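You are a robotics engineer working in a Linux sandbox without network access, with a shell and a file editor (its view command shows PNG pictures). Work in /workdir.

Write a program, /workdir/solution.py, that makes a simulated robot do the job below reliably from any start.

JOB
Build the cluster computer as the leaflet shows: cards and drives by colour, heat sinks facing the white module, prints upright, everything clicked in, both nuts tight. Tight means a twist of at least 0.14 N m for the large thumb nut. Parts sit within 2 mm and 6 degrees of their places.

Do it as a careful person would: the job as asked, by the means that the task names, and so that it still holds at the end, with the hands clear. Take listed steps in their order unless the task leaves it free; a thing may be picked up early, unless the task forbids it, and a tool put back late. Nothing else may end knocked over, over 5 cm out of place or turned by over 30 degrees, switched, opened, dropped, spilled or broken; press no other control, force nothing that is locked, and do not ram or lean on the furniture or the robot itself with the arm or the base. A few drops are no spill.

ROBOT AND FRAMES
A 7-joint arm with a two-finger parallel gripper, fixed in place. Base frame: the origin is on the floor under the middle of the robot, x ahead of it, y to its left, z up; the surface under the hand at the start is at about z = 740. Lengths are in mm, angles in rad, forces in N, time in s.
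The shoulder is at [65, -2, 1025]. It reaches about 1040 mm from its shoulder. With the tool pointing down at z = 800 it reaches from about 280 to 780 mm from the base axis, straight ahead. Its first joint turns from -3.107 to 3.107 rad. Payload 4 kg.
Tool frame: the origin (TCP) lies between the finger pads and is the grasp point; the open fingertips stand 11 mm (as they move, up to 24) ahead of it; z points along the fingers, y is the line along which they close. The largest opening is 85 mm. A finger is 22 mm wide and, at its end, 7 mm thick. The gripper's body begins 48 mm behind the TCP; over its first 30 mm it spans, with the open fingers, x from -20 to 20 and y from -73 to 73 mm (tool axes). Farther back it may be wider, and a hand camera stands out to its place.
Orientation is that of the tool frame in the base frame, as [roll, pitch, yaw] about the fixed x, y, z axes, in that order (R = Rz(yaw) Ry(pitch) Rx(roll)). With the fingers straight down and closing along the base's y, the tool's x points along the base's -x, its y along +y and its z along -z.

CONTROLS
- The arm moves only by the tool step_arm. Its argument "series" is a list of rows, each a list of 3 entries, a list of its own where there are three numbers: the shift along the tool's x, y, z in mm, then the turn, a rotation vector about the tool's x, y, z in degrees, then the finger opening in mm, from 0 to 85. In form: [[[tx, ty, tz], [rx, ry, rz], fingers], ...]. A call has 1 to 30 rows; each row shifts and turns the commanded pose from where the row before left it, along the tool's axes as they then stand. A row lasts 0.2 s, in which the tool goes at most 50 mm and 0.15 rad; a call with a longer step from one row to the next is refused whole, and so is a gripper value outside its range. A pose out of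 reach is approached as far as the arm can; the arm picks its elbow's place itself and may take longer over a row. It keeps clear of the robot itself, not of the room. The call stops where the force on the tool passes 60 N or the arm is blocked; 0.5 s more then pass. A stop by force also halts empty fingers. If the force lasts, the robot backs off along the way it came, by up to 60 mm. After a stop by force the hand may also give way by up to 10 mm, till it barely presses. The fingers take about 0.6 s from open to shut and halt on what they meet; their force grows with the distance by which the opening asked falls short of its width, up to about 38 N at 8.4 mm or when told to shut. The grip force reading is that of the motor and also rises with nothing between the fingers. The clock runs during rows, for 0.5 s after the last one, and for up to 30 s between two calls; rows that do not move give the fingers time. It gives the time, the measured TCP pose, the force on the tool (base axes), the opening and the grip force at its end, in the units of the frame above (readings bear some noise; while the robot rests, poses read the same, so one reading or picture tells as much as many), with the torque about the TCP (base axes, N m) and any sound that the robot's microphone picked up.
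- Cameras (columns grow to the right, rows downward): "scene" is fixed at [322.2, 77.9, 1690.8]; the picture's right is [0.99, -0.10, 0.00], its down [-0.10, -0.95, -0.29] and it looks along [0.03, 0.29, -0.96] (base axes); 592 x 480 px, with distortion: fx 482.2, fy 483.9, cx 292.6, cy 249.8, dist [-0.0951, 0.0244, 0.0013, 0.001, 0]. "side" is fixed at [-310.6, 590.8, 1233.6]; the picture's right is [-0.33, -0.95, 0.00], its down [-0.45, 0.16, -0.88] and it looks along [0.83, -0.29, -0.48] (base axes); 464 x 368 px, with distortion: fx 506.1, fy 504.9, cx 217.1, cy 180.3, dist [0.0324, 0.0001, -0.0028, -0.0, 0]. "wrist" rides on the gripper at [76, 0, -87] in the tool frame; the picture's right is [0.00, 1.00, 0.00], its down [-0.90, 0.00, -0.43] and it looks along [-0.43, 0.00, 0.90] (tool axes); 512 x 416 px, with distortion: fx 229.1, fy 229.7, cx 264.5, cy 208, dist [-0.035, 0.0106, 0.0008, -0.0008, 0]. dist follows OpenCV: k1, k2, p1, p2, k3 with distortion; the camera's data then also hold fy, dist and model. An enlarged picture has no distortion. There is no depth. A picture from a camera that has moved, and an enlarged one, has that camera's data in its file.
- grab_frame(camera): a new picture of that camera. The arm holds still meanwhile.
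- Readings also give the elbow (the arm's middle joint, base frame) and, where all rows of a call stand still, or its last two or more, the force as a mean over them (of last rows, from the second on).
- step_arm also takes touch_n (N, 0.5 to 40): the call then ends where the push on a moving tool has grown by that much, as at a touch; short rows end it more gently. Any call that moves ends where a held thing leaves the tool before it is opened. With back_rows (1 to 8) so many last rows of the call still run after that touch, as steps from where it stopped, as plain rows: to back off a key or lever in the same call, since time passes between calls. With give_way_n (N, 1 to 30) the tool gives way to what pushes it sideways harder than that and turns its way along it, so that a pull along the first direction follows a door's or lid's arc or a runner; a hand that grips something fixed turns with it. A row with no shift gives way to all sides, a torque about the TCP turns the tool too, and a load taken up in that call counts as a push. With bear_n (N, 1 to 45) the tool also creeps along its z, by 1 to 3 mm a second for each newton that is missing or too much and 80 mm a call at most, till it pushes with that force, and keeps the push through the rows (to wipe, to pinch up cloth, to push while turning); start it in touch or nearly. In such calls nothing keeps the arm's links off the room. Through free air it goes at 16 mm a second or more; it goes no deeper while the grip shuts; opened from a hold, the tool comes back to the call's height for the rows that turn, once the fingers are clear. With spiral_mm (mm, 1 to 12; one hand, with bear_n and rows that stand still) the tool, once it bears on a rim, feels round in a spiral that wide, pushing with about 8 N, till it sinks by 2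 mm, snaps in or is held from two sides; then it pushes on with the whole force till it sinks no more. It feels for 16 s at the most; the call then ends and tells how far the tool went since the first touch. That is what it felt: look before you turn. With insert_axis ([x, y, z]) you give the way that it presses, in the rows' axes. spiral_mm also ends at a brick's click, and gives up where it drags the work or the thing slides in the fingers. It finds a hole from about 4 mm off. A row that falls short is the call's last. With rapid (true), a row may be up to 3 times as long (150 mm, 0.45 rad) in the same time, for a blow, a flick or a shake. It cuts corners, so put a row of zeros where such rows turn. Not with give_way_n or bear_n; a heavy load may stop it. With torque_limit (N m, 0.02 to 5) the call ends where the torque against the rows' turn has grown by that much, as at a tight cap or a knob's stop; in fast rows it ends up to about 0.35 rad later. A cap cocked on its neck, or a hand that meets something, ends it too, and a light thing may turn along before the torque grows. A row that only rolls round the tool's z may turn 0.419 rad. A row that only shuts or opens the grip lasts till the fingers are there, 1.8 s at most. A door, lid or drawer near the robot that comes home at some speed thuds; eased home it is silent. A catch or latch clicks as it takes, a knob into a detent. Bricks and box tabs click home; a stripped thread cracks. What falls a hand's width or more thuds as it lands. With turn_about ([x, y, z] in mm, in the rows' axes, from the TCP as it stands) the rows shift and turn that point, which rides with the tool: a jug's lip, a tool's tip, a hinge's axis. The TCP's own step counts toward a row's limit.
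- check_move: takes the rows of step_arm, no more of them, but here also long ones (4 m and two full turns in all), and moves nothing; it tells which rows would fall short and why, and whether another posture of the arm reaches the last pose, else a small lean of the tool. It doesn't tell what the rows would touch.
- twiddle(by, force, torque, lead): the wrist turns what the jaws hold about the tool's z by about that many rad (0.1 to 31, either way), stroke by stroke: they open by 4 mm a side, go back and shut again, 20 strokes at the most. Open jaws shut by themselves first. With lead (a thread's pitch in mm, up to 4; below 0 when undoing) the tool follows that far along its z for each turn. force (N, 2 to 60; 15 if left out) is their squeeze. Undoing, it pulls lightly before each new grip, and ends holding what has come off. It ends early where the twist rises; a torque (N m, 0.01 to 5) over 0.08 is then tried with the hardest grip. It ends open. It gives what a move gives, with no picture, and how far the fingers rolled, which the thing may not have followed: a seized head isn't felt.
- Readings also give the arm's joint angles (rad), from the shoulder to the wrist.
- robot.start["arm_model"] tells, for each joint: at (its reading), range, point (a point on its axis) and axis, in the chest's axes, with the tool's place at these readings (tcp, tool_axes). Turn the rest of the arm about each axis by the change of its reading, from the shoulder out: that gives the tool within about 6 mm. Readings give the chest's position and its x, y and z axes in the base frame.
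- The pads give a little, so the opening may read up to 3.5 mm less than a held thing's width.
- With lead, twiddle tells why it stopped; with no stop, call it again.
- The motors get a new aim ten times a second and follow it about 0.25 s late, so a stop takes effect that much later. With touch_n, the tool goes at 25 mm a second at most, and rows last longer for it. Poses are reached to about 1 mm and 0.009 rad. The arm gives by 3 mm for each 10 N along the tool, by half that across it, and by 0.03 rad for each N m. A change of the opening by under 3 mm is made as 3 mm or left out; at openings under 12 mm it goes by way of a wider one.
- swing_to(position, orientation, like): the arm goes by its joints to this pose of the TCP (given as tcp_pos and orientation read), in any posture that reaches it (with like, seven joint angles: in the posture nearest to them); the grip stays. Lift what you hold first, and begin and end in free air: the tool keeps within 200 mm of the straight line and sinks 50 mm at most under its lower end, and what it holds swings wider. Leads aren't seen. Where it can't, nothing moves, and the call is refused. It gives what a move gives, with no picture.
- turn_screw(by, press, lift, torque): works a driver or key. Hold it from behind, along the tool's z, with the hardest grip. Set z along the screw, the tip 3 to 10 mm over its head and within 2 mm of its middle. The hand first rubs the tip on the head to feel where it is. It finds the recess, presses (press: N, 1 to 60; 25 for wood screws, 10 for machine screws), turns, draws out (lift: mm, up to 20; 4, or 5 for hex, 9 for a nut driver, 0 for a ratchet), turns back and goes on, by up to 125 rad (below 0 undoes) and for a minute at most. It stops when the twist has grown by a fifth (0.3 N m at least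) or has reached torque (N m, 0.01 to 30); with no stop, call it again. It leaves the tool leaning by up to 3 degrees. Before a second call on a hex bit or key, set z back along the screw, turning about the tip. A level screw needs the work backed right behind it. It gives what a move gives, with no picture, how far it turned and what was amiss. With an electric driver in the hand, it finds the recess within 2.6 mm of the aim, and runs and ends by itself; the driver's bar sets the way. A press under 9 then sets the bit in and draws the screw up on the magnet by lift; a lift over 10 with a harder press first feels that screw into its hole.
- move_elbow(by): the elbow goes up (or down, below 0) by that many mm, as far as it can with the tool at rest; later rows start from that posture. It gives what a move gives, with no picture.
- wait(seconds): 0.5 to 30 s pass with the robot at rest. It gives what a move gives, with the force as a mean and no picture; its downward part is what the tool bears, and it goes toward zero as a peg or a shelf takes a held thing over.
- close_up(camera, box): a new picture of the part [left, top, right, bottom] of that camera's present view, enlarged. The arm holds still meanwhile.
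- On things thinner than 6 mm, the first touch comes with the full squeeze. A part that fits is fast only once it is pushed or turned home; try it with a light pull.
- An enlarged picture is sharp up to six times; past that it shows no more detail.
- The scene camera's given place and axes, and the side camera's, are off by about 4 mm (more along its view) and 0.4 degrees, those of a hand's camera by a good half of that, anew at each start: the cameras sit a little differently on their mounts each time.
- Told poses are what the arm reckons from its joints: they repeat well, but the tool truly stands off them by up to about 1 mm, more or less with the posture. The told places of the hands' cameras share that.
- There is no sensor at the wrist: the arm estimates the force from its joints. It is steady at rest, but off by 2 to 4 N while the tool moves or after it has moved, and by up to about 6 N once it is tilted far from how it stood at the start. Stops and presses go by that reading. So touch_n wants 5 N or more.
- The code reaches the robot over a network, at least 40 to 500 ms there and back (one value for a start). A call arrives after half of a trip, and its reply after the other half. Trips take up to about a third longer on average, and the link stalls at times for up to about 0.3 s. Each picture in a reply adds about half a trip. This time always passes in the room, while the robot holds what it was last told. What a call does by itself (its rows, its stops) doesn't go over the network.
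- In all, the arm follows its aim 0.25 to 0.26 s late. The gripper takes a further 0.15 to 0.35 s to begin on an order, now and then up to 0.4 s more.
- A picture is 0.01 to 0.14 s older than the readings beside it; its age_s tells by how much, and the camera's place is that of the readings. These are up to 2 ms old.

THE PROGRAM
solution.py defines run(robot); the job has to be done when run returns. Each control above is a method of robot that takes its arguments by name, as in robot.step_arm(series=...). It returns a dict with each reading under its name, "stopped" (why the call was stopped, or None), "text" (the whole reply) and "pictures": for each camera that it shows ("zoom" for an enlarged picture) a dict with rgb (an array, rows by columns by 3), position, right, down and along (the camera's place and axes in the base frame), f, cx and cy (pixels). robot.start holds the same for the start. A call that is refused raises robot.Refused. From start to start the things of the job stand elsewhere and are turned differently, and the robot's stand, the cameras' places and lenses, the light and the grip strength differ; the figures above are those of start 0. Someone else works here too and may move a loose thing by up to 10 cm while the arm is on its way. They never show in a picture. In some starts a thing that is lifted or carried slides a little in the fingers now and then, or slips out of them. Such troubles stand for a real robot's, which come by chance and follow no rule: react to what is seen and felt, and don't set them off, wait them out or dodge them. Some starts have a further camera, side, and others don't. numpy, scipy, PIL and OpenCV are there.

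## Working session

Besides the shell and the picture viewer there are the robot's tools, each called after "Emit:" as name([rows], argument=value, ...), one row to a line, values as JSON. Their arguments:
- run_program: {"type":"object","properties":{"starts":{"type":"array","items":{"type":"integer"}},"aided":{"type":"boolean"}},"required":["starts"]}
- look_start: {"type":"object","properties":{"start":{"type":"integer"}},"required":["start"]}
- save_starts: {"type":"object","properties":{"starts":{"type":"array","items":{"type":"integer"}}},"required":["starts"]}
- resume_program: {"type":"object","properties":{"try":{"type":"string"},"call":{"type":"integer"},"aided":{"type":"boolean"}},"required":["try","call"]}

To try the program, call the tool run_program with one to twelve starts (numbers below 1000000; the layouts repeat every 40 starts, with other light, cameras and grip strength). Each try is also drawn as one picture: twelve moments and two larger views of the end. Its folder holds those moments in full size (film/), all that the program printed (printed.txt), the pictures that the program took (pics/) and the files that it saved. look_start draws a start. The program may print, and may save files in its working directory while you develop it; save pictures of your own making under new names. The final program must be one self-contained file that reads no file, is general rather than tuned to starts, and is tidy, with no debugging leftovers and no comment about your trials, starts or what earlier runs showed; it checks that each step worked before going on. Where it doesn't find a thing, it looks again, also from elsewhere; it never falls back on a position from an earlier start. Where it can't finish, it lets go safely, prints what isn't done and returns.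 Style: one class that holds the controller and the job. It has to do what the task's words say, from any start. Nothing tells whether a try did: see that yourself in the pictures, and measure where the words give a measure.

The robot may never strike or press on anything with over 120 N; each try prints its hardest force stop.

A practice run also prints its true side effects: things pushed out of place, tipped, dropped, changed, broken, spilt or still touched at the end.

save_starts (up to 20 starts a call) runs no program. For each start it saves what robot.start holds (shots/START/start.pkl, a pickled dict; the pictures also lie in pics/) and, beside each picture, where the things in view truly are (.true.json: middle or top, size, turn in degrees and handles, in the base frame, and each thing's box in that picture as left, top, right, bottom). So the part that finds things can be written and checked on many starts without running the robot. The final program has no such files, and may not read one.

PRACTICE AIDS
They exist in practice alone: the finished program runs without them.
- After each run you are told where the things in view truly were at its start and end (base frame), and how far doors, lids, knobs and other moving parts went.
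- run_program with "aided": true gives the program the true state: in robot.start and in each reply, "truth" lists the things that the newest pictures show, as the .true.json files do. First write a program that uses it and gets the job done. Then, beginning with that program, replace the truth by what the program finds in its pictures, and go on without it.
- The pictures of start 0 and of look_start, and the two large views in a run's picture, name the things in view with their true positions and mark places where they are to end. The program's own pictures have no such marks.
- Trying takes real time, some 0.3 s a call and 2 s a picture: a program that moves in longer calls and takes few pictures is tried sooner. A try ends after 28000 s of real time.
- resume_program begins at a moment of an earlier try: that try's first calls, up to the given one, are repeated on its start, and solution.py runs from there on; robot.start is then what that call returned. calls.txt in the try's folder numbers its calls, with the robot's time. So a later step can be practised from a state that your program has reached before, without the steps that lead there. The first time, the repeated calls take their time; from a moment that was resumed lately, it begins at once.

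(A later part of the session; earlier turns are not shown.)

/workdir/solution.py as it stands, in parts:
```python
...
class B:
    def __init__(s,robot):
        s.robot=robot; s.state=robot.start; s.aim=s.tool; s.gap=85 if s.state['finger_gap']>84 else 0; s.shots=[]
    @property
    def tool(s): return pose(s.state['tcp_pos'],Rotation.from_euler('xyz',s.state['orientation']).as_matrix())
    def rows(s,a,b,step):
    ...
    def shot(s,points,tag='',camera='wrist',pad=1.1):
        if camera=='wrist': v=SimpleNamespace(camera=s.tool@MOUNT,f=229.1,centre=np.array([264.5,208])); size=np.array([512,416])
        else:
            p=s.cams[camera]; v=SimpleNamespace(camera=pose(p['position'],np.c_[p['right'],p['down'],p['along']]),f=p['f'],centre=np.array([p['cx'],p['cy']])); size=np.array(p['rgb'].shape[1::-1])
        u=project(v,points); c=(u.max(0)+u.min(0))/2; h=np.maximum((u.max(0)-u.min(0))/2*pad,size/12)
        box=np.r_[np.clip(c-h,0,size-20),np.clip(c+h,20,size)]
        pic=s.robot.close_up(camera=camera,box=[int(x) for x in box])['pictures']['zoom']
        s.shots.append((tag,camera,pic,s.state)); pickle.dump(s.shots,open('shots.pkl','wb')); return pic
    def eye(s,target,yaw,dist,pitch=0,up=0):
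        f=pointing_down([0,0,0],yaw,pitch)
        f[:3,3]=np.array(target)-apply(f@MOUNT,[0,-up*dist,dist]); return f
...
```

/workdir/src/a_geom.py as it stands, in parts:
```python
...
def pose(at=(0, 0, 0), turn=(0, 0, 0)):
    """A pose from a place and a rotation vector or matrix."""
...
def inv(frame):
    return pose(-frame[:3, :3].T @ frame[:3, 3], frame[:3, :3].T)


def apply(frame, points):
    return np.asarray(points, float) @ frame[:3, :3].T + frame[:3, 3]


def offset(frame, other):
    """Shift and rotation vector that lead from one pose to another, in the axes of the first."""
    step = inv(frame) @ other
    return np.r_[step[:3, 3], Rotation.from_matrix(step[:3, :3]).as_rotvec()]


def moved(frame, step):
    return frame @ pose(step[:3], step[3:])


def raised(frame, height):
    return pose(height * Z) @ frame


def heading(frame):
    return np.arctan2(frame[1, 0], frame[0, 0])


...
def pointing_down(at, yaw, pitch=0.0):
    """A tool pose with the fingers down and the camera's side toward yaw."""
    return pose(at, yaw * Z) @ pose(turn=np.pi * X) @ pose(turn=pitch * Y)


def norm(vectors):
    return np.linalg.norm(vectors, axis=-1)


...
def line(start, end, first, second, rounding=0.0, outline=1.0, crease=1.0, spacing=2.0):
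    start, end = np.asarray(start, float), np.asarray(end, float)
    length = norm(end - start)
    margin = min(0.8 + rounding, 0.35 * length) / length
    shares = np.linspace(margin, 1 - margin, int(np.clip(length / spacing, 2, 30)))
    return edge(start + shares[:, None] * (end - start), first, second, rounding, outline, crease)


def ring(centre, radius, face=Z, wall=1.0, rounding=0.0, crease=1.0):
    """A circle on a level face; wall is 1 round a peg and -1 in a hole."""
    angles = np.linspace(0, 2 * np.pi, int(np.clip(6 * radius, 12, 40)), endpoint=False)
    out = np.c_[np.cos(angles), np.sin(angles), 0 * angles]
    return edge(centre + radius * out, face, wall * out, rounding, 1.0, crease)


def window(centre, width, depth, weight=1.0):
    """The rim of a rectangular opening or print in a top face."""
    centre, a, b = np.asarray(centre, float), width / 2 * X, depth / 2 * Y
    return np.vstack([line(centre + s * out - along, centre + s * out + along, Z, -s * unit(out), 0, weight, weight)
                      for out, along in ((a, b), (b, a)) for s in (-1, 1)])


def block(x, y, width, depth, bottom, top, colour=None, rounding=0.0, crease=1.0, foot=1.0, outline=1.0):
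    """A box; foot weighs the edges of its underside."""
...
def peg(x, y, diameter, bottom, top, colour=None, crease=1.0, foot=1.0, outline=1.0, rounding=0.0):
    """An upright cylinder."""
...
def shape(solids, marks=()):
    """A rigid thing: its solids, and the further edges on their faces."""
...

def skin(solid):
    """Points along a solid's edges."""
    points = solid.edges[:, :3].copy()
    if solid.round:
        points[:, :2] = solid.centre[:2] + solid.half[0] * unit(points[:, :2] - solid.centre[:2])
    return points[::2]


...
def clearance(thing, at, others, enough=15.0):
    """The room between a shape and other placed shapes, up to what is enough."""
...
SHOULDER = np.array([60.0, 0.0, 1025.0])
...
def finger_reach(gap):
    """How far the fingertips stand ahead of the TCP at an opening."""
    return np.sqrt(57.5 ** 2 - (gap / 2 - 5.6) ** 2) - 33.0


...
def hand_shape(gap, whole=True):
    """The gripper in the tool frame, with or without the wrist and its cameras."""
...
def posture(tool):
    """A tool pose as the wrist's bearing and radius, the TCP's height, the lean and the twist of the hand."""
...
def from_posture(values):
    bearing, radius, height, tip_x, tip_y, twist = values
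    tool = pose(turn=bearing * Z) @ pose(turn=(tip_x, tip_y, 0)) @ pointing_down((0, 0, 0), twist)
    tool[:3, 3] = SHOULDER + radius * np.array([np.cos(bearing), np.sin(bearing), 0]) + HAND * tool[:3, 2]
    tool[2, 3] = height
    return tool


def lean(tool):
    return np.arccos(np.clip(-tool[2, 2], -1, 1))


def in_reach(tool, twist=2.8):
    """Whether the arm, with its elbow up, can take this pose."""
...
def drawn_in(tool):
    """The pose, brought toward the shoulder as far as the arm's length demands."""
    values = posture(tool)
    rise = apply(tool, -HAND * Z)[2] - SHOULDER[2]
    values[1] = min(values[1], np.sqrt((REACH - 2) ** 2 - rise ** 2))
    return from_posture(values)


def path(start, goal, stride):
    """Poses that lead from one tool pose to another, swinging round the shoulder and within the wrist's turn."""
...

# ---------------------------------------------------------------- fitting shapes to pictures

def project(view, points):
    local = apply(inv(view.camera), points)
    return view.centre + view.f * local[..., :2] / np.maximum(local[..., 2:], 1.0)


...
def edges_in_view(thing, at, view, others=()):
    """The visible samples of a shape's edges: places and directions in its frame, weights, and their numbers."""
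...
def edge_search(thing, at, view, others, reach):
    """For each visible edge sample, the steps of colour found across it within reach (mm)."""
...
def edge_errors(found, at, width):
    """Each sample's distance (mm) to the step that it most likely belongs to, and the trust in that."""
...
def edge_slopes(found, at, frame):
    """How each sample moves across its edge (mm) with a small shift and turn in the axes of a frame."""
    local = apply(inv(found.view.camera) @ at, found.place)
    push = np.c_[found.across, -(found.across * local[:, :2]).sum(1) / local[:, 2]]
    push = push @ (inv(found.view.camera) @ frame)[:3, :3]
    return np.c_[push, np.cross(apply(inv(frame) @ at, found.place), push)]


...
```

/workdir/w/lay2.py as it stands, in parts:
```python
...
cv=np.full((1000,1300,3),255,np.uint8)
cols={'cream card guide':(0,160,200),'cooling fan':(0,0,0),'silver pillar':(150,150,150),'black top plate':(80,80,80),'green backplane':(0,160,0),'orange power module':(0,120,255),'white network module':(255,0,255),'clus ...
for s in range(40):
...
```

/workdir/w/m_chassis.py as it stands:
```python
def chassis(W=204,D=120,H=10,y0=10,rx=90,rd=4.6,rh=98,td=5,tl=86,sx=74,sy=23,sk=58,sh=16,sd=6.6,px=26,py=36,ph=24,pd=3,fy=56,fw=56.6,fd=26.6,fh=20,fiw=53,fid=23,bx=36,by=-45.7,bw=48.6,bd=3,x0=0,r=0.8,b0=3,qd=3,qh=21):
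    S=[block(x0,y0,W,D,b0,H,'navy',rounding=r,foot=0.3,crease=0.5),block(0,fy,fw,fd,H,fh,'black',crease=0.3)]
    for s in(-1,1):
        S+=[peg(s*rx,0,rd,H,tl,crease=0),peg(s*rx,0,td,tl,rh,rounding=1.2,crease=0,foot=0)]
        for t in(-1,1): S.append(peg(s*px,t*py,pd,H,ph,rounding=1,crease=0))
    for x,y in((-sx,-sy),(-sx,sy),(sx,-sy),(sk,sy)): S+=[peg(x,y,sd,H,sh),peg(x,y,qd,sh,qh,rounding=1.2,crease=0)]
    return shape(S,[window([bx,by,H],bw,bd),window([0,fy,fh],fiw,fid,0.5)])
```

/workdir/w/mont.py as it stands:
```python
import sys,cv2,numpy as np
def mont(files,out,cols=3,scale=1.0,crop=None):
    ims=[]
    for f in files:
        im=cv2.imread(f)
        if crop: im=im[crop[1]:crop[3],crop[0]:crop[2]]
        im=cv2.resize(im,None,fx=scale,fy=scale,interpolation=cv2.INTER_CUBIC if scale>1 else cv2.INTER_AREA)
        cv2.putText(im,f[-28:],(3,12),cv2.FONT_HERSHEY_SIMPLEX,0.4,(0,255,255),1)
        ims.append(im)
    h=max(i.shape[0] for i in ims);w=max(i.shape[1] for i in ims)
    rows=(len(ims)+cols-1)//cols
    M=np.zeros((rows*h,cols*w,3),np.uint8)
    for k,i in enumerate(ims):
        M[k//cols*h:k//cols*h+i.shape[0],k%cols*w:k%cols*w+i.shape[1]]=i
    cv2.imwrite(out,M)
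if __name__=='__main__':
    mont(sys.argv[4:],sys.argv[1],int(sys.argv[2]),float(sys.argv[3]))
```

```bash
cd /workdir; cat > src/b_parts.py <<'E'


# ---------------------------------------------------------------- the kit
# The chassis frame lies on the table midway between the two rods, with y toward the fan's pocket.
# A part's frame lies in the middle of its underside, with the axes that it has once it is built in.

SLOTS = {'red': -39, 'yellow': -13, 'green': 13, 'blue': 39}
STANDOFFS = ((-74, -23), (-74, 23), (74, -23), (58, 23))


def chassis_shape():
    solids = [block(0, 10, 204, 120, 4, 10, 'navy', rounding=0.8, crease=0.5, foot=0.3),
              block(0, 56, 57, 26.6, 10, 21, 'black', crease=0.3)]
    for side in (-1, 1):
        solids += [peg(side * 90, 0, 4.5, 10, 86, crease=0), peg(side * 90, 0, 5, 86, 98, None, 0, 0, rounding=1.2)]
        solids += [peg(side * 26, y, 3.8, 10, 23, crease=0, rounding=1) for y in (-36, 36)]
    for x, y in STANDOFFS:
        solids += [peg(x, y, 6.6, 10, 16), peg(x, y, 2.7, 16, 22, crease=0, rounding=1.2)]
    return shape(solids, [window((35.9, -45.5, 10), 48.6, 3.3), window((0, 56, 21), 53, 23, 0.5)])


def backplane_shape():
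    solids = [block(0, 0, 160, 56, 0, 1.6, 'board', crease=0.3, foot=0.5)]
    marks = [ring(np.array([x, y, 1.6]), 1.6, Z, -1) for x, y in STANDOFFS]
    for colour, x in SLOTS.items():
        solids.append(block(x, 0, 9, 46, 1.6, 13, colour, crease=0.5))
        marks.append(window((x, 0, 13), 4, 42.5, 0.5))
    for colour, x in (('orange', -66), ('white', 66)):
        solids.append(block(x, 0, 19, 31, 1.6, 8, colour, crease=0.5))
        marks.append(window((x, 0, 8), 16, 28, 0.5))
    return shape(solids, marks)


def module_shape(colour):
    return shape([block(0, 0, 22, 34, 6, 28, colour, rounding=0.8, crease=0.6),
                  block(0, 0, 14, 26, 0, 6, crease=0, foot=0.3, outline=0.3)])


def guide_shape():
    marks = []
    for x in SLOTS.values():
        marks.append(line((x - 3.2, 1.5, 41), (x + 3.2, 1.5, 41), Z, Y))
        for side in (-1, 1):
            marks += [line((x + side * 3.2, 6, 41), (x + side * 3.2, 1.5, 41), Z, -side * X),
                      line((x + side * 1.3, 6, 0), (x + side * 1.3, 6, 38), Y, -side * X, 0, 0.5, 0.5, spacing=4)]
    return shape([block(0, 0, 108, 12, 0, 41, 'white', crease=0.7, foot=0.5)], marks)


def fan_shape():
    body = block(0, 0, 50, 20, 0, 50, 'black', crease=0.1, foot=0.6)
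    along_y = (body.edges[:, 4] == 0) & (body.edges[:, 7] == 0)
    body.edges[along_y, 9], body.edges[along_y, 11], body.rounding = 4.0, 0.0, 4.0
    return shape([body])


def card_shape(colour):
    return shape([block(0, 0, 12, 44, 60, 76, colour, rounding=1.5, crease=0.3),
                  block(0, 0, 1.6, 64, 9.5, 60, 'black', crease=0),
                  block(0, 0, 1.6, 40, 0, 9.5, crease=0),
                  block(5.4, 0, 9.2, 34, 17, 47, crease=0.3, foot=0.3, outline=0.3)],
                 [window((0, 0, 76), 4.5, 10)])


def pillar_shape():
    return shape([peg(0, 0, 12, 0, 74, 'grey', foot=0.4)], [ring(np.array([0, 0, 72.8]), 2.8, Z, -1)])


def plate_shape():
    marks = [window((x, 0, 4), 15, 47) for x in SLOTS.values()]
    marks += [ring(np.array([x, 0, 4]), 2.75, Z, -1) for x in (-90, 90)]
    return shape([block(0, 0, 202, 58, 0, 4, 'black', crease=0.2)], marks)


def nut_shape():
    return shape([peg(0, 0, 19.6, 0, 12, 'gold', rounding=0.8)], [ring(np.array([0, 0, 12]), 2.7, Z, -1)])


def drive_shape(colour):
    return shape([block(0, 0, 8, 17, 7, 31, colour, rounding=1.5, crease=0.1),
                  block(0, 0, 8, 17, 31, 35, rounding=1.5, crease=0.3),
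                  block(0, 0, 3.5, 9, 0, 7, crease=0, foot=0.3, outline=0.3)])


def holds(width, tips, slides=(0,), pitches=(0, 10, 20, 30, 45, 60), yaw=0.0, cost=0.0):
    """Ways to take a part across a width, as tool poses in its frame, with the fingertips at the height tips."""
    return [SimpleNamespace(tool=pose(turn=(yaw + side) * Z) @ pointing_down((slide, 0, tips), 0, np.radians(pitch))
                            @ pose(-finger_reach(width) * Z),
                            width=width, cost=cost + abs(pitch) / 30 + abs(slide) / 40)
            for side in (0, np.pi) for slide in {*slides, *(-value for value in slides)}
            for pitch in {*pitches, *(-value for value in pitches)}]


def kit():
    """The parts in the leaflet's order.

    stand is a part's height over the table where it is laid out, turns the number of ways that it fits
    its seat, and entry the heights over its seat at which it has to find an opening.
    """
    def part(name, body, seat, stand, ways, entry, turns=1, turned=False):
        return SimpleNamespace(name=name, shape=body, seat=pose(seat, np.pi * turned * Z), stand=stand, holds=ways,
                               entry=entry, turns=turns, at=None, done=False)

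    parts = [part('backplane', backplane_shape(), (0, 0, 16), 12, holds(56, -4, (0, 8, 48), (0, 8)), (6,))]
    parts += [part(f'{colour} module', module_shape(colour), (x, 0, 18), 0,
                   holds(34, 12) + holds(22, 12, yaw=np.pi / 2, cost=1.0), (6,))
              for colour, x in (('white', 66), ('orange', -66))]
    parts += [part('guide', guide_shape(), (0, y, 10), 0, holds(12, 24, (0, 18, 36)), (13,), turned=y > 0)
              for y in (36, -36)]
    parts.append(part('fan', fan_shape(), (0, 56, 11), 0, holds(50, 28, yaw=np.pi / 2) + holds(20, 42, cost=3.0),
                      (10,), turns=2))
    parts += [part(f'{colour} card', card_shape(colour), (x, 0, 19.5), 4, holds(44, 61.5), (22, 9.5))
              for colour, x in SLOTS.items()]
    parts += [part('pillar', pillar_shape(), (x, 0, 10), 8, holds(12, 54), (88,), turns=12) for x in (-90, 90)]
    parts.append(part('plate', plate_shape(), (0, 0, 84), 12, holds(58, -2.5, (0, 26, 60), (0, 8)), (14,), turns=2))
    parts += [part('nut', nut_shape(), (x, 0, 88), 0, holds(19.6, 2.5, pitches=(0,)), (10,), turns=12)
              for x in (-90, 90)]
    parts += [part(f'{colour} drive', drive_shape(colour), (x, 0, 88.5), 5, holds(17, 20), (7,), turns=2)
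              for colour, x in SLOTS.items()]
    return parts
E
rm -f src/c_*; cat > src/d_job.py <<'E'


# ---------------------------------------------------------------- the controller and the job

class Trouble(Exception):
    """A step that didn't work out."""


class Builder:
    """Moves the arm, looks through its cameras and builds the kit, one part after the other."""

    def __init__(self, robot):
        self.robot = robot
        self.table = 740.0
        self.chassis = None
        self.chassis_shape = chassis_shape()
        self.parts = kit()
        self.obstacles = []
        self.held = None
        self.in_hand = None
        self.sightings = []
        self.camera_error = np.eye(4)
        self.bias = np.zeros(3)
        self.note(robot.start)
        self.aim = self.tool
        self.gap = min(85.0, robot.start['finger_gap'])
        wrist = robot.start['pictures']['wrist']
        self.mount = inv(self.tool) @ self.camera_pose(wrist)
        self.lens = self.view_of(wrist)

    # ------------------------------------------------------------ moving

    def note(self, reply):
        """Takes in the readings of a reply."""
        self.state = reply
        self.tool = pose(reply['tcp_pos'] + self.bias, Rotation.from_euler('xyz', reply['orientation']).as_matrix())

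    def move(self, *goals, stride=45.0, pause=0, **options):
        """Leads the tool through poses; tells whether it got to the last one."""
        poses = [self.aim]
        for goal in goals:
            poses += path(poses[-1], goal, stride)
        poses += [poses[-1]] * pause
        steps = [offset(a, b) for a, b in zip(poses, poses[1:])]
        rows = [[step[:3].tolist(), np.degrees(step[3:]).tolist(), float(self.gap)] for step in steps]
        for first in range(0, len(rows), 30):
            self.note(self.robot.step_arm(series=rows[first:first + 30], **options))
            self.aim = poses[min(first + 30, len(rows))]
            miss = offset(self.aim, self.tool)
            if self.state['stopped'] or norm(miss[:3]) > 5 or norm(miss[3:]) > 0.04 or 'bear_n' in options:
                self.aim = self.tool
                return False
        return True

    def set_gap(self, gap):
        self.gap = gap
        self.move(pause=1)

    def aloft(self, tool):
        """The pose over a given one at which the hand and its load pass over everything on the table."""
        tops = [apply(at, body.corners)[:, 2].max() for body, at in self.surroundings(tall=False)]
        lowest = apply(tool, hand_shape(85).corners)[:, 2].min()
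        if self.held:
            lowest = min(lowest, apply(tool @ self.in_hand, self.held.shape.corners)[:, 2].min())
        rise = max(tops + [self.table + 100]) + 20 - lowest
        return drawn_in(tool @ pose(-max(rise, 0) / max(-tool[2, 2], 0.6) * Z))

    def travel(self, goal):
        """Goes to a pose by way of free air."""
        step = offset(self.tool, goal)
        short = norm(step[:3]) < 40 and norm(step[3:]) < 0.3
        if not self.move(*([] if short else [self.aloft(self.aim), self.aloft(goal)]), goal):
            raise Trouble('the arm was held up on its way')

    # ------------------------------------------------------------ looking

    @staticmethod
    def camera_pose(picture):
        axes = np.c_[picture['right'], picture['down'], picture['along']]
        return pose(picture['position'], Rotation.from_matrix(axes).as_matrix())

    def view_of(self, picture):
        return SimpleNamespace(camera=self.camera_pose(picture), f=picture['f'], cover=[], rgb=picture['rgb'],
                               centre=np.array([picture['cx'], picture['cy']]),
                               image=cv2.GaussianBlur(picture['rgb'].astype(np.float32), (0, 0), 1.0))

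    def look(self, points):
        """An enlarged picture from the wrist that shows these points."""
        self.lens.camera = self.tool @ self.mount
        size = np.array(self.lens.image.shape[1::-1])
        pixels = np.clip(project(self.lens, points), 0, size)
        middle, half = (pixels.max(0) + pixels.min(0)) / 2, np.maximum(np.ptp(pixels, axis=0) / 2 + 6, size / 12)
        box = np.r_[np.clip(middle - half, 0, size - 40), np.clip(middle + half, 40, size)]
        reply = self.robot.close_up(camera='wrist', box=[int(value) for value in box])
        view = self.view_of(reply['pictures']['zoom'])
        view.told = view.camera
        self.reckon(view.told)
        view.tool = self.tool
        view.camera = view.told @ self.camera_error
        view.cover = [(hand_shape(round(min(self.state['finger_gap'], 85)), False), self.tool)]
        return view

    def reckon(self, camera):
        """Reconciles the tool's readings with the told places of the wrist camera, which are steadier."""
        self.sightings.append((self.tool[:3, :3], camera[:3, 3] - self.state['tcp_pos'],
                               self.tool[:3, :3].T @ camera[:3, :3]))
        turns, gaps, mounts = map(np.array, zip(*self.sightings))
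        terms = np.vstack([np.c_[turn, np.eye(3)] for turn in turns] + [0.2 * np.eye(6)[3:]])
        solution = np.linalg.lstsq(terms, np.r_[gaps.ravel(), np.zeros(3)], rcond=None)[0]
        self.mount, self.bias = pose(solution[:3], Rotation.from_matrix(mounts.mean(0)).as_matrix()), solution[3:]
        self.tool = camera @ inv(self.mount)

    def viewpoint(self, target, yaw, height):
        """The upright tool pose from which the camera, this high over a point, has it well clear of the fingers."""
        tool = pointing_down((0, 0, 0), yaw)
        tool[:3, 3] = target + height * Z - apply(tool @ self.mount, (0, 0, 0)) + 0.15 * height * tool[:3, 0]
        return drawn_in(tool)

    def surroundings(self, apart_from=None, tall=True):
        """The known things on the table, each as a shape and its pose."""
        things = [(part.shape, part.at) for part in self.parts
                  if part.at is not None and part is not apart_from and part is not self.held]
        if self.chassis is not None:
            things.append((self.chassis_shape, self.chassis))
        return things + (self.obstacles if tall else [])

    def calibrate(self):
        """Measures the chassis from several sides, and with it how the wrist camera sits on its mount."""
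        centre = apply(self.chassis, (0, 10, 10))
        outward = np.arctan2(*(centre - SHOULDER)[1::-1])
        views = []
        for twist, height in ((-2.0, 230), (-0.7, 290), (0.7, 230), (2.0, 290)):
            self.travel(self.viewpoint(centre, outward + twist, height))
            views.append(self.look(apply(self.chassis, self.chassis_shape.corners * 1.1)))
            if len(views) == 1:
                self.chassis = fit(self.chassis_shape, self.chassis, views, (), (10, 10, 1, 0.001, 0.001, 0.1),
                                   widths=(6, 3, 1.5, 0.8)).at
        stiffness = np.diag(np.array([20, 20, 0.5, 1e-4, 1e-4, 0.1, 3, 3, 3, 0.005, 0.005, 0.005]) ** -2.0)
        start, step = pose(np.r_[self.chassis[:2, 3], self.table], heading(self.chassis) * Z), np.zeros(12)
        for width in (2.5, 1.5, 0.8, 0.5, 0.3):
            searches = [edge_search(self.chassis_shape, self.chassis, view, (), 3 * width) for view in views]
            for _ in range(4):
                normal, pull = stiffness.copy(), -stiffness @ step
                for found in filter(None, searches):
                    error, trust = edge_errors(found, self.chassis, width)
                    slopes = np.c_[edge_slopes(found, self.chassis, self.chassis),
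                                   -edge_slopes(found, self.chassis, found.view.camera)]
                    normal += (slopes.T * trust * 0.15 / width) @ slopes
                    pull += (slopes.T * trust * 0.15 / width) @ error
                step += np.linalg.solve(normal, pull)
                self.chassis, self.camera_error = moved(start, step[:6]), moved(np.eye(4), step[6:])
                for view in views:
                    view.camera = view.told @ self.camera_error
        self.table = self.chassis[2, 3]
        return views

    # ------------------------------------------------------------ choosing a grip

    def strain(self, tool, gap, others, lift):
        """How awkward a tool pose is: infinite if it is out of reach or the hand has no room there."""
        if not (in_reach(tool) and in_reach(raised(tool, lift))):
            return np.inf
        hand = hand_shape(round(gap))
        if apply(tool, hand.corners)[:, 2].min() < self.table + 0.5:
            return np.inf
        room = min(clearance(hand, tool @ pose(-back * Z), others, 8.0) for back in (0, 25))
        if room < 0.5:
            return np.inf
        return (8 - room) / 8 + 2 * lean(tool) + max(0, abs(posture(tool)[5]) - 2.2)

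    def best_pose(self, part, at, hold, spare, lift):
        """The least awkward pose for holding a part that lies at a place, and how awkward it is."""
        others = self.surroundings(apart_from=part)
        choices = [at @ pose(turn=2 * np.pi * turn / part.turns * Z) for turn in range(part.turns)]
        choices.sort(key=lambda choice: abs(posture(choice @ hold.tool)[5] - posture(self.tool)[5]))
        best = (np.inf, None)
        for rank, choice in enumerate(choices):
            if best[0] > 0.05 * rank:
                cost = 0.05 * rank + self.strain(choice @ hold.tool, hold.width + spare, others, lift)
                best = min(best, (cost, choice), key=lambda pair: pair[0])
        return best

    def plan(self, part, target):
        """The best hold for bringing a part to a target, with its poses at both ends; None if there is none."""
        best, least = None, np.inf
        for hold in sorted(part.holds, key=lambda hold: hold.cost):
            if hold.cost >= least:
                break
            taking, source = self.best_pose(part, part.at, hold, 10, part.stand + 15)
            if hold.cost + taking < least:
                leaving, goal = self.best_pose(part, target, hold, 6, part.entry[0] + 10)
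                if hold.cost + taking + leaving < least:
                    best, least = SimpleNamespace(hold=hold, source=source, goal=goal), hold.cost + taking + leaving
        return best

    # ------------------------------------------------------------ taking a part

    def measure(self, part, views, spread=5.0):
        """Refines the pose of a loose part."""
        tilt = 0.1 if part.name == 'backplane' else 0.005
        found = fit(part.shape, part.at, views, self.surroundings(apart_from=part),
                    (spread, spread, 0.5 + 30 * tilt, tilt, tilt, 0.03 * spread if part.turns < 12 else 1e-4),
                    widths=(spread / 2, spread / 4, 0.5, 0.3))
        part.at = found.at
        return found

    def take(self, part, target):
        """Picks a part up in a way that suits its target; gives the pose that it is to have there."""
        plan = self.plan(part, target)
        if plan is None:
            raise Trouble(f'there is no room to take the {part.name}')
        part.at, hold = plan.source, plan.hold
        self.gap = 85.0
        self.travel(drawn_in(part.at @ hold.tool @ pose(-55 * Z)))
        views = [self.look(apply(part.at, part.shape.corners * 1.2))]
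        self.measure(part, views)
        self.gap = min(85.0, hold.width + 10)
        grasp = part.at @ hold.tool
        self.move(grasp @ pose(-35 * Z), pause=2)
        if not self.move(grasp, touch_n=8):
            raise Trouble(f'the fingers met something by the {part.name}')
        views.append(self.look(apply(part.at, part.shape.corners * 1.1)))
        self.measure(part, views, 1.5)
        self.set_gap(0.0)
        if abs(self.state['finger_gap'] - hold.width + 1.5) > 3:
            raise Trouble(f'the fingers missed the {part.name}')
        self.held, self.hold = part, hold
        step = offset(hold.tool, inv(part.at) @ self.tool) * (1, 0, 1, 0, 1, 0)
        self.in_hand = inv(moved(hold.tool, step))
        self.move(raised(self.aim, part.stand + 15), stride=10)
        return plan.goal

    def feel(self, view, spread=2.0):
        """Measures how the held part sits between the fingers."""
        frame = view.tool @ pose(15 * Z)
        found = fit(self.held.shape, view.tool @ self.in_hand, [view], (),
                    (spread, 0.7, spread, 0.01, 0.04 * spread, 0.01), frame, widths=(spread, spread / 2, 0.5, 0.3))
        self.in_hand = inv(view.tool) @ found.at
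        return found

    # ------------------------------------------------------------ building a part in

    def assembly(self):
        """The chassis with all that is built into it, as one shape."""
        return joined([(self.chassis_shape, np.eye(4))] + [(part.shape, part.seat) for part in self.parts if part.done])

    def sight(self, seat):
        """One picture of the held part and its seat, which measures both."""
        part = self.held
        points = np.vstack([apply(at, part.shape.corners * 1.1) for at in (self.tool @ self.in_hand, self.chassis @ seat)])
        view = self.look(np.vstack([points, apply(self.chassis @ seat, 25 * np.array([X, Y, -X, -Y]))]))
        held = self.feel(view, 1.0)
        found = fit(self.assembly(), self.chassis, [view], [(part.shape, held.at)], (1, 1, 0.5, 0.002, 0.002, 0.005),
                    self.chassis @ seat, widths=(1.0, 0.5, 0.3))
        self.chassis = found.at
        for other in self.parts:
            if other.done:
                other.at = self.chassis @ other.seat
        return offset(self.chassis @ seat, held.at)

    def over(self, seat, height):
        """The tool pose that has the held part this high over a seat."""
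        return raised(self.chassis @ seat, height) @ inv(self.in_hand)
E
python3 - <<'E'
s=open('/workdir/src/a_geom.py').read()
s=s.replace('''def skin(solid):''','''def joined(things):
    """Placed shapes as one; they may be turned only by half turns about the upright."""
    def carried(edges, at):
        return np.c_[apply(at, edges[:, :3]), edges[:, 3:6] @ at[:3, :3].T, edges[:, 6:9] @ at[:3, :3].T, edges[:, 9:]]

    solids = [SimpleNamespace(**{**vars(solid), 'centre': apply(at, solid.centre), 'corners': apply(at, solid.corners),
                                 'edges': carried(solid.edges, at)}) for thing, at in things for solid in thing.solids]
    return shape(solids, [carried(mark, at) for thing, at in things for mark in thing.marks])


def skin(solid):''')
open('/workdir/src/a_geom.py','w').write(s)
E
cat > w/devlog.py <<'E'


# ===== development only
import time, pickle, os, traceback
np.set_printoptions(suppress=True, precision=2, linewidth=200)
LOG = open('log.txt', 'w'); T0 = time.time(); CNT = SimpleNamespace(call=0, pic=0, fit=0)
def log(*a): print(*a, file=LOG, flush=True)
def deg(v): return np.round(np.asarray(v) * [1, 1, 1, 57.3, 57.3, 57.3], 2)
def pp(f): return np.r_[f[:3, 3], np.degrees([heading(f), np.arccos(min(1, abs(f[2, 2])))])].round(1)
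def extra(st):
    known = ('clock', 'tcp_pos', 'orientation', 'force', 'wrist_torque', 'finger_gap', 'grasp_force', 'joint', 'elbow', 'chest')
    return ' | '.join(l for l in st['text'].split('\n') if not l.startswith(known))
class Spy:
    def __init__(s, r): s.r = r; s.start = r.start; s.Refused = r.Refused
    def __getattr__(s, n):
        def f(**k):
            CNT.call += 1; out = getattr(s.r, n)(**k)
            if n not in ('close_up', 'grab_frame', 'step_arm'): log(f'  #{CNT.call}', n, {a: b for a, b in k.items() if a != 'series'}, out.get('tcp_pos'), 'F', out.get('force'), 'T', out.get('wrist_torque'), out.get('finger_gap'), f"t={out.get('clock')}", out.get('stopped') or '', extra(out))
            elif n == 'step_arm' and (extra(out) or out['stopped']): log(f'  #{CNT.call} says', out['stopped'], '|', extra(out))
            return out
        return f
_fit = fit
def overlay(v, items, others=()):
    im = np.clip(v.rgb * 1.25, 0, 255).astype(np.uint8)
    for th, at, col in items:
        pl = edges_in_view(th, at, v, others)[0]
        for p in project(v, apply(at, pl)): cv2.circle(im, (int(p[0] * 16), int(p[1] * 16)), 13, col, -1, cv2.LINE_AA, 4)
    return im
QUIET = [0]
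def fit(thing, at, views, others, spread, frame=None, **k):
    r = _fit(thing, at, views, others, spread, frame, **k)
    if QUIET[0]: return r
    import sys
    who = sys._getframe(1).f_code.co_name; v = views[-1]
    log(f'    fit[{who}] pic{getattr(v, "n", "?")} step', deg(r.step), f'sup {r.support:.2f} n {r.seen:.0f} at', pp(r.at))
    if hasattr(v, 'n'):
        base = getattr(v, 'drawn', None); im = overlay(v, [(thing, r.at, (255, 0, 255) if base is None else (0, 255, 255))], others)
        if base is not None: im = np.where((im != np.clip(v.rgb * 1.25, 0, 255).astype(np.uint8)).any(2)[..., None], im, base)
        v.drawn = im; os.makedirs('ov', exist_ok=True); cv2.imwrite(f'ov/{v.n:03d}.jpg', im[..., ::-1])
    return r
class Dev(Builder):
    def __init__(s, robot): Builder.__init__(s, Spy(robot))
    def move(s, *goals, **k):
        goal = goals[-1] if goals else s.aim
        ok = Builder.move(s, *goals, **k)
        log(f'  #{CNT.call} move', pp(goal), 'miss', deg(offset(goal, s.tool)), k or '', 'F', s.state['force'], 'gap', s.state['finger_gap'], f"t={s.state['clock']}", '' if ok else 'STOP')
        return ok
    def look(s, *a, **k):
        v = Builder.look(s, *a, **k); CNT.pic += 1; v.n = CNT.pic
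        os.makedirs('views', exist_ok=True)
        pickle.dump(dict(n=v.n, camera=v.camera, told=v.told, f=v.f, centre=v.centre, rgb=v.rgb, tool=v.tool, gap=s.state['finger_gap'], chassis=s.chassis, in_hand=s.in_hand, held=s.held and s.held.name, parts=[(p.name, p.at, p.done) for p in s.parts]), open(f'views/{v.n:03d}.pkl', 'wb'))
        return v
    def save(s, tag):
        d = {k: v for k, v in vars(s).items() if k not in ('robot', 'parts', 'held', 'state', 'chassis_shape')}
        d['_parts'] = [{k: v for k, v in vars(p).items() if k in ('at', 'done')} for p in s.parts]
        d['_held'] = None if s.held is None else [p is s.held for p in s.parts].index(True)
        pickle.dump(d, open(f'state_{tag}.pkl', 'wb')); log(f'== saved {tag} at call {CNT.call} t={s.state["clock"]} real {time.time() - T0:.0f} cpu {time.process_time():.0f}')
    def load(s, f):
        d = pickle.load(open(f, 'rb'))
        for p, q in zip(s.parts, d.pop('_parts')): vars(p).update(q)
        h = d.pop('_held'); s.held = None if h is None else s.parts[h]
        vars(s).update(d); s.state = s.robot.start
    def cheat(s, start):
        import sys; sys.path.insert(0, '/workdir/w'); from lay import things
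        T = things(start % 40)
        for t in T:
            at = pose(np.r_[t['centre'][:2], t['foot_top_z'][0]], np.radians(t['yaw']) * Z); n = t['name'].split()
            if n[-1] == 'chassis': s.chassis = at @ pose(-10 * Y); continue
            for p in s.parts:
                if p.at is None and p.name.split()[-1] == n[-1] and (len(p.name.split()) == 1 or p.name.split()[0] == n[0]):
                    p.at = at @ pose(-2 * X) if n[-1] == 'card' else at; break
E
cat > w/mk.sh <<'E'
#!/bin/bash
cat /workdir/src/[a-d]_*.py /workdir/w/devlog.py - > /workdir/solution.py
E
w/mk.sh <<'E'
def run(robot):
    b=Dev(robot); b.cheat(0)
    vs=b.calibrate(); log('chassis',pp(b.chassis),'err',deg(offset(np.eye(4),b.camera_error)),b.mount[:3,3],b.bias)
    for v in vs: fit(b.chassis_shape,b.chassis,[v],(),(1,1,.5,.002,.002,.005),widths=(.5,.3))
    b.save('cal')
    p=b.parts[0]; goal=b.take(p,b.chassis@p.seat); seat=inv(b.chassis)@goal
    b.feel(b.look(apply(b.tool@b.in_hand,p.shape.corners*1.1)))
    b.travel(b.over(seat,p.entry[0]+12)); log(deg(b.sight(seat)))
    b.move(b.over(seat,p.entry[0]+2),stride=5); log(deg(b.sight(seat)))
    b.save('hover')
    b.move(b.over(seat,-3),touch_n=8,stride=2); log(deg(b.sight(seat)))
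    b.move(pause=5,bear_n=30); log(deg(b.sight(seat)))
    b.move(pause=3)
    b.move(raised(b.aim,1)); 
    b.set_gap(62); b.move(raised(b.aim,40)); b.held=None; p.at=b.chassis@seat; p.done=True
    v=b.look(apply(p.at,p.shape.corners*1.2)); fit(b.chassis_shape,b.chassis,[v],[(p.shape,p.at)],(1,1,.5,.002,.002,.005));fit(p.shape,p.at,[v],(),(1,1,2,.02,.02,.005))
    b.save('end')
E
python3 -c "
import os; os.chdir('/tmp'); exec(open('/workdir/solution.py').read())
t=pointing_down((400,300,800),1.0,0.3); print(posture(t), offset(t,from_posture(posture(t))), in_reach(t), len(path(t,pointing_down((600,-100,900),-2),45)))
k=kit(); print([len(p.holds) for p in k])
import time; t0=time.time(); print(clearance(hand_shape(60),pose((0,0,16))@k[0].holds[0].tool,[(chassis_shape(),np.eye(4))]),time.time()-t0)
"
```

```text
[  0.65 366.31 800.     0.1   -0.28   0.35] [ 0.  0.  0. -0.  0.  0.] True 24
[30, 44, 44, 110, 110, 44, 22, 22, 22, 22, 22, 22, 30, 2, 2, 22, 22, 22, 22]
-1.1087721126331758 0.01950812339782715
```

Emit:
run_program(starts=[0])

```text
start 0: the program ran to its end; ended at 44 s after 30 calls; force stops 0; side effects: none; picture: runs/008_start0/film.png
truly, at the start (base frame, mm): cluster chassis middle [410.0, 380.0, 789.0], turned -37.0 degrees; cream card guide middle [370.0, 590.0, 760.0], turned -34.0 degrees; cream card guide middle [417.0, 625.0, 760.0], turned -53.0 degrees; cooling fan middle [581.0, 449.0, 765.0], turned 153.0 degrees; silver pillar middle [480.0, 526.0, 785.0], turned -31.0 degrees; silver pillar middle [517.0, 504.0, 785.0], turned -31.0 degrees; black top plate middle [361.0, 217.0, 754.0], turned -39.0 degrees; green backplane middle [208.0, 372.0, 758.0], turned 160.0 degrees; orange power module middle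 [532.0, 217.0, 754.0], turned 60.0 degrees; white network module middle [518.0, 138.0, 754.0], turned 94.0 degrees; red compute card middle [268.0, 486.0, 782.0], turned -42.0 degrees; red flash drive middle [569.0, 284.0, 763.0], turned -42.0 degrees; yellow compute card middle [223.0, 527.0, 782.0], turned -42.0 degrees; yellow flash drive middle [617.0, 242.0, 763.0], turned -42.0 degrees; green compute card middle [290.0, 466.0, 782.0], turned -42.0 degrees; green flash drive middle [545.0, 306.0, 763.0], turned -42.0 degrees
truly, at the end (base frame, mm): cluster chassis middle [410.0, 380.0, 789.0], turned -37.0 degrees; cream card guide middle [370.0, 590.0, 760.0], turned -34.0 degrees; cream card guide middle [417.0, 625.0, 760.0], turned -53.0 degrees; cooling fan middle [581.0, 449.0, 765.0], turned 153.0 degrees; silver pillar middle [480.0, 526.0, 785.0], turned -31.0 degrees; silver pillar middle [517.0, 504.0, 785.0], turned -31.0 degrees; black top plate middle [361.0, 217.0, 754.0], turned -39.0 degrees; green backplane middle [404.0, 372.0, 761.0], turned -37.0 degrees; orange power module middle [532.0, 217.0, 754.0], turned 60.0 degrees; white network module middle [518.0, 138.0, 754.0], turned 94.0 degrees; red compute card middle [268.0, 486.0, 782.0], turned -42.0 degrees; red flash drive middle [569.0, 284.0, 763.0], turned -42.0 degrees; yellow compute card middle [223.0, 527.0, 782.0], turned -42.0 degrees; yellow flash drive middle [617.0, 242.0, 763.0], turned -42.0 degrees; green compute card middle [290.0, 466.0, 782.0], turned -42.0 degrees; green flash drive middle [545.0, 306.0, 763.0], turned -42.0 degrees
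```

```bash
cd /workdir/runs/008_start0; cat log.txt; python3 ../../w/mont.py /workdir/w/m.png 4 0.8 ov/*.jpg
```

```text
  #2 move [394.8 418.2 892.  -67.2   0. ] miss [-0.08  0.22  0.1  -0.02  0.   -0.03]  F [0.3, -0.2, -1.1] gap 85.2 t=7.8 
    fit[calibrate] pic1 step [-0.46 -1.24  1.44 -0.    0.   -0.  ] sup 0.82 n 533 at [402.9 371.3 741.4 -37.    0. ]
  #4 move [378.7 375.5 952.    7.2   0. ] miss [-0.25  0.07 -0.3   0.09 -0.11  0.26]  F [-0.8, 0.4, -0.1] gap 85.2 t=10.9 
  #6 move [408.2 338.8 892.   87.5   0. ] miss [ 0.24 -0.29  0.07 -0.03 -0.06  0.26]  F [-0.2, -0.3, -1.6] gap 85.2 t=14.0 
  #8 move [440.7 370.  951.9 161.9   0. ] miss [-0.2  -0.11 -0.21 -0.21 -0.    0.14]  F [-1.3, -1.1, -2.1] gap 85.2 t=17.1 
chassis [404.2 373.  740.1 -37.1   0. ] err [-1.33 -0.68  2.3  -0.15 -0.19  0.08] [ 75.76   0.1  -88.09] [0.22 0.91 0.01]
    fit[run] pic1 step [ 0.09  0.01 -0.14  0.02  0.01 -0.02] sup 0.76 n 497 at [404.2 373.  739.9 -37.1   0. ]
    fit[run] pic2 step [ 0.01  0.02  0.14  0.02  0.03 -0.  ] sup 0.76 n 530 at [404.2 373.  740.2 -37.1   0. ]
    fit[run] pic3 step [-0.03 -0.07 -0.02 -0.01  0.03  0.03] sup 0.79 n 557 at [404.1 373.  740.1 -37.1   0. ]
    fit[run] pic4 step [-0.11  0.07  0.14  0.   -0.04 -0.03] sup 0.75 n 520 at [404.1 373.1 740.2 -37.1   0. ]
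== saved cal at call 9 t=17.1 real 18 cpu 1
  #10 move [162.9 388.4 823.  160.    0. ] miss [ 0.42  0.37  0.54  0.09 -0.17  0.09]  F [-1.9, 1.9, -1.1] gap 85.2 t=20.7 
    fit[measure] pic5 step [-0.6  -2.86 -0.33 -2.16  0.49  1.28] sup 0.66 n 307 at [209.5 374.5 751.7 161.3   2.2]
  #12 says None | mean force: [-0.94, 0.38, -0.07]
  #12 move [163.  388.2 802.2 161.3   2.2] miss [-0.16  0.93 -0.24 -0.11 -0.02  0.27] {'pause': 2} F [-1.1, 0.3, 0.5] gap 66.0 t=22.0 
  #13 move [163.8 389.4 767.2 161.3   2.2] miss [ 0.29  0.94 -0.02 -0.11 -0.02  0.27] {'touch_n': 8} F [0.2, 0.8, 0.5] gap 66.0 t=24.0 
    fit[measure] pic6 step [ 0.43  0.1   0.53  0.36 -0.28 -0.08] sup 0.65 n 433 at [209.1 374.5 752.2 161.2   1.8]
  #15 says None | mean force: [0.32, 1.03, 0.74]
  #15 move [163.8 389.4 767.2 161.3   2.2] miss [ 0.21  1.   -0.16 -0.11 -0.02  0.27] {'pause': 1} F [0.4, 1.1, 0.7] gap 56.8 t=25.8 
  #16 move [163.8 389.4 794.2 161.3   2.2] miss [ 0.24  0.16 -0.39 -0.23  0.1   0.27] {'stride': 10} F [-0.1, 0.4, -2.7] gap 56.4 t=27.0 
    fit[feel] pic7 step [ 0.16  0.57 -0.23  0.07 -0.35  0.33] sup 0.66 n 130 at [208.8 375.  779.7 160.7   2.3]
  #18 move [442.5 344.8 789.2 -36.8   0.1] miss [ 0.37  0.06  0.54  0.05 -0.17  0.  ]  F [0.7, -0.2, -1.3] gap 56.4 t=33.7 
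    fit[feel] pic8 step [ 0.22 -0.02 -0.06  0.09 -0.24  0.13] sup 0.64 n 124 at [404.7 372.9 773.8 -37.2   0.4]
    fit[sight] pic8 step [ 0.09 -0.27 -0.25  0.01  0.02  0.05] sup 0.79 n 107 at [404.1 372.7 739.8 -37.1   0. ]
[ 0.36  0.52 18.    0.08  0.4  -0.16]
  #20 move [442.2 344.7 778.9 -36.6   0.3] miss [ 0.12  0.21  0.23  0.18 -0.05  0.07] {'stride': 5} F [0.6, 1.4, 1.1] gap 56.4 t=35.1 
    fit[feel] pic9 step [ 0.09 -0.05 -0.17  0.05  0.02  0.14] sup 0.61 n 117 at [403.7 372.8 763.6 -37.3   0.2]
    fit[sight] pic9 step [-0.39 -0.15 -0.02  0.02 -0.   -0.01] sup 0.81 n 84 at [403.7 372.9 739.8 -37.1   0. ]
[ 0.09 -0.04  7.8   0.18  0.02 -0.21]
== saved hover at call 21 t=35.1 real 43 cpu 2
  #22 says stopped in row 6: the force on the tool changed by as much as was asked; the commanded pose now lies on the row's line, as far along as the tool got | stopped in row 6: the force on the tool changed by as much as was asked; the commanded pose now lies on the row's line, as far along as the tool got
  #22 move [441.7 344.8 767.7 -36.5   0.3] miss [ 0.27  0.03 -4.75  0.27  0.26  0.26] {'touch_n': 8, 'stride': 2} F [-0.7, 0.3, 1.7] gap 56.4 t=37.3 STOP
    fit[feel] pic10 step [-0.06 -0.2  -0.08 -0.01 -1.75  0.02] sup 0.56 n 107 at [404.4 372.6 758.6 -37.3   1.6]
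    fit[sight] pic10 step [ 0.59  0.04 -0.18  0.01  0.   -0.03] sup 0.80 n 85 at [404.2 372.6 739.6 -37.1   0. ]
[ 0.08  0.19  3.02  0.2   1.55 -0.2 ]
  #24 says None | mean force: [-5.66, -4.86, 20.25] | heard: snap
  #24 move [441.9 344.7 772.4 -36.7   0.5] miss [ 0.54 -0.12  3.68  0.11 -0.29  0.17] {'pause': 5, 'bear_n': 30} F [-6.7, -7.5, 25.5] gap 56.0 t=39.0 STOP
    fit[feel] pic11 step [-0.25 -0.09 -0.83 -0.04  0.31  0.02] sup 0.54 n 102 at [404.2 373.1 756.2 -37.5   1.5]
    fit[sight] pic11 step [-0.1   0.05  0.04  0.01  0.   -0.02] sup 0.78 n 86 at [404.1 372.7 739.7 -37.1   0.1]
[-0.24  0.43  0.49  0.28  1.47 -0.38]
  #26 says None | mean force: [-6.73, -7.44, 25.39]
  #26 move [442.4 344.4 768.8 -36.9   0.3] miss [-0.02  0.02  0.04  0.    0.    0.  ] {'pause': 3} F [-6.8, -7.4, 25.4] gap 56.0 t=40.4 
  #27 move [442.4 344.4 769.8 -36.9   0.3] miss [-0.03  0.03  1.24  0.    0.    0.  ]  F [-7.3, -7.2, 25.0] gap 56.0 t=41.1 
  #28 says None | mean force: [-1.3, -0.72, 0.1]
  #28 move [442.4 344.4 769.8 -36.9   0.3] miss [-0.05  0.17  1.14 -0.    0.06 -0.  ] {'pause': 1} F [-1.3, -0.7, 0.1] gap 61.6 t=43.0 
  #29 move [442.4 344.4 809.8 -36.9   0.3] miss [-1.28 -0.03 13.54 -0.29  0.29 -0.4 ]  F [-0.3, 0.4, -0.4] gap 61.6 t=43.8 STOP
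    fit[run] pic12 step [-0.27 -0.1   0.12  0.   -0.01  0.07] sup 0.79 n 137 at [403.9 372.7 739.8 -37.1   0.1]
    fit[run] pic12 step [-0.19  0.03  0.56  0.09  0.33 -0.01] sup 0.61 n 175 at [404.  372.8 756.2 -37.1   0.4]
== saved end at call 30 t=43.8 real 59 cpu 3
```

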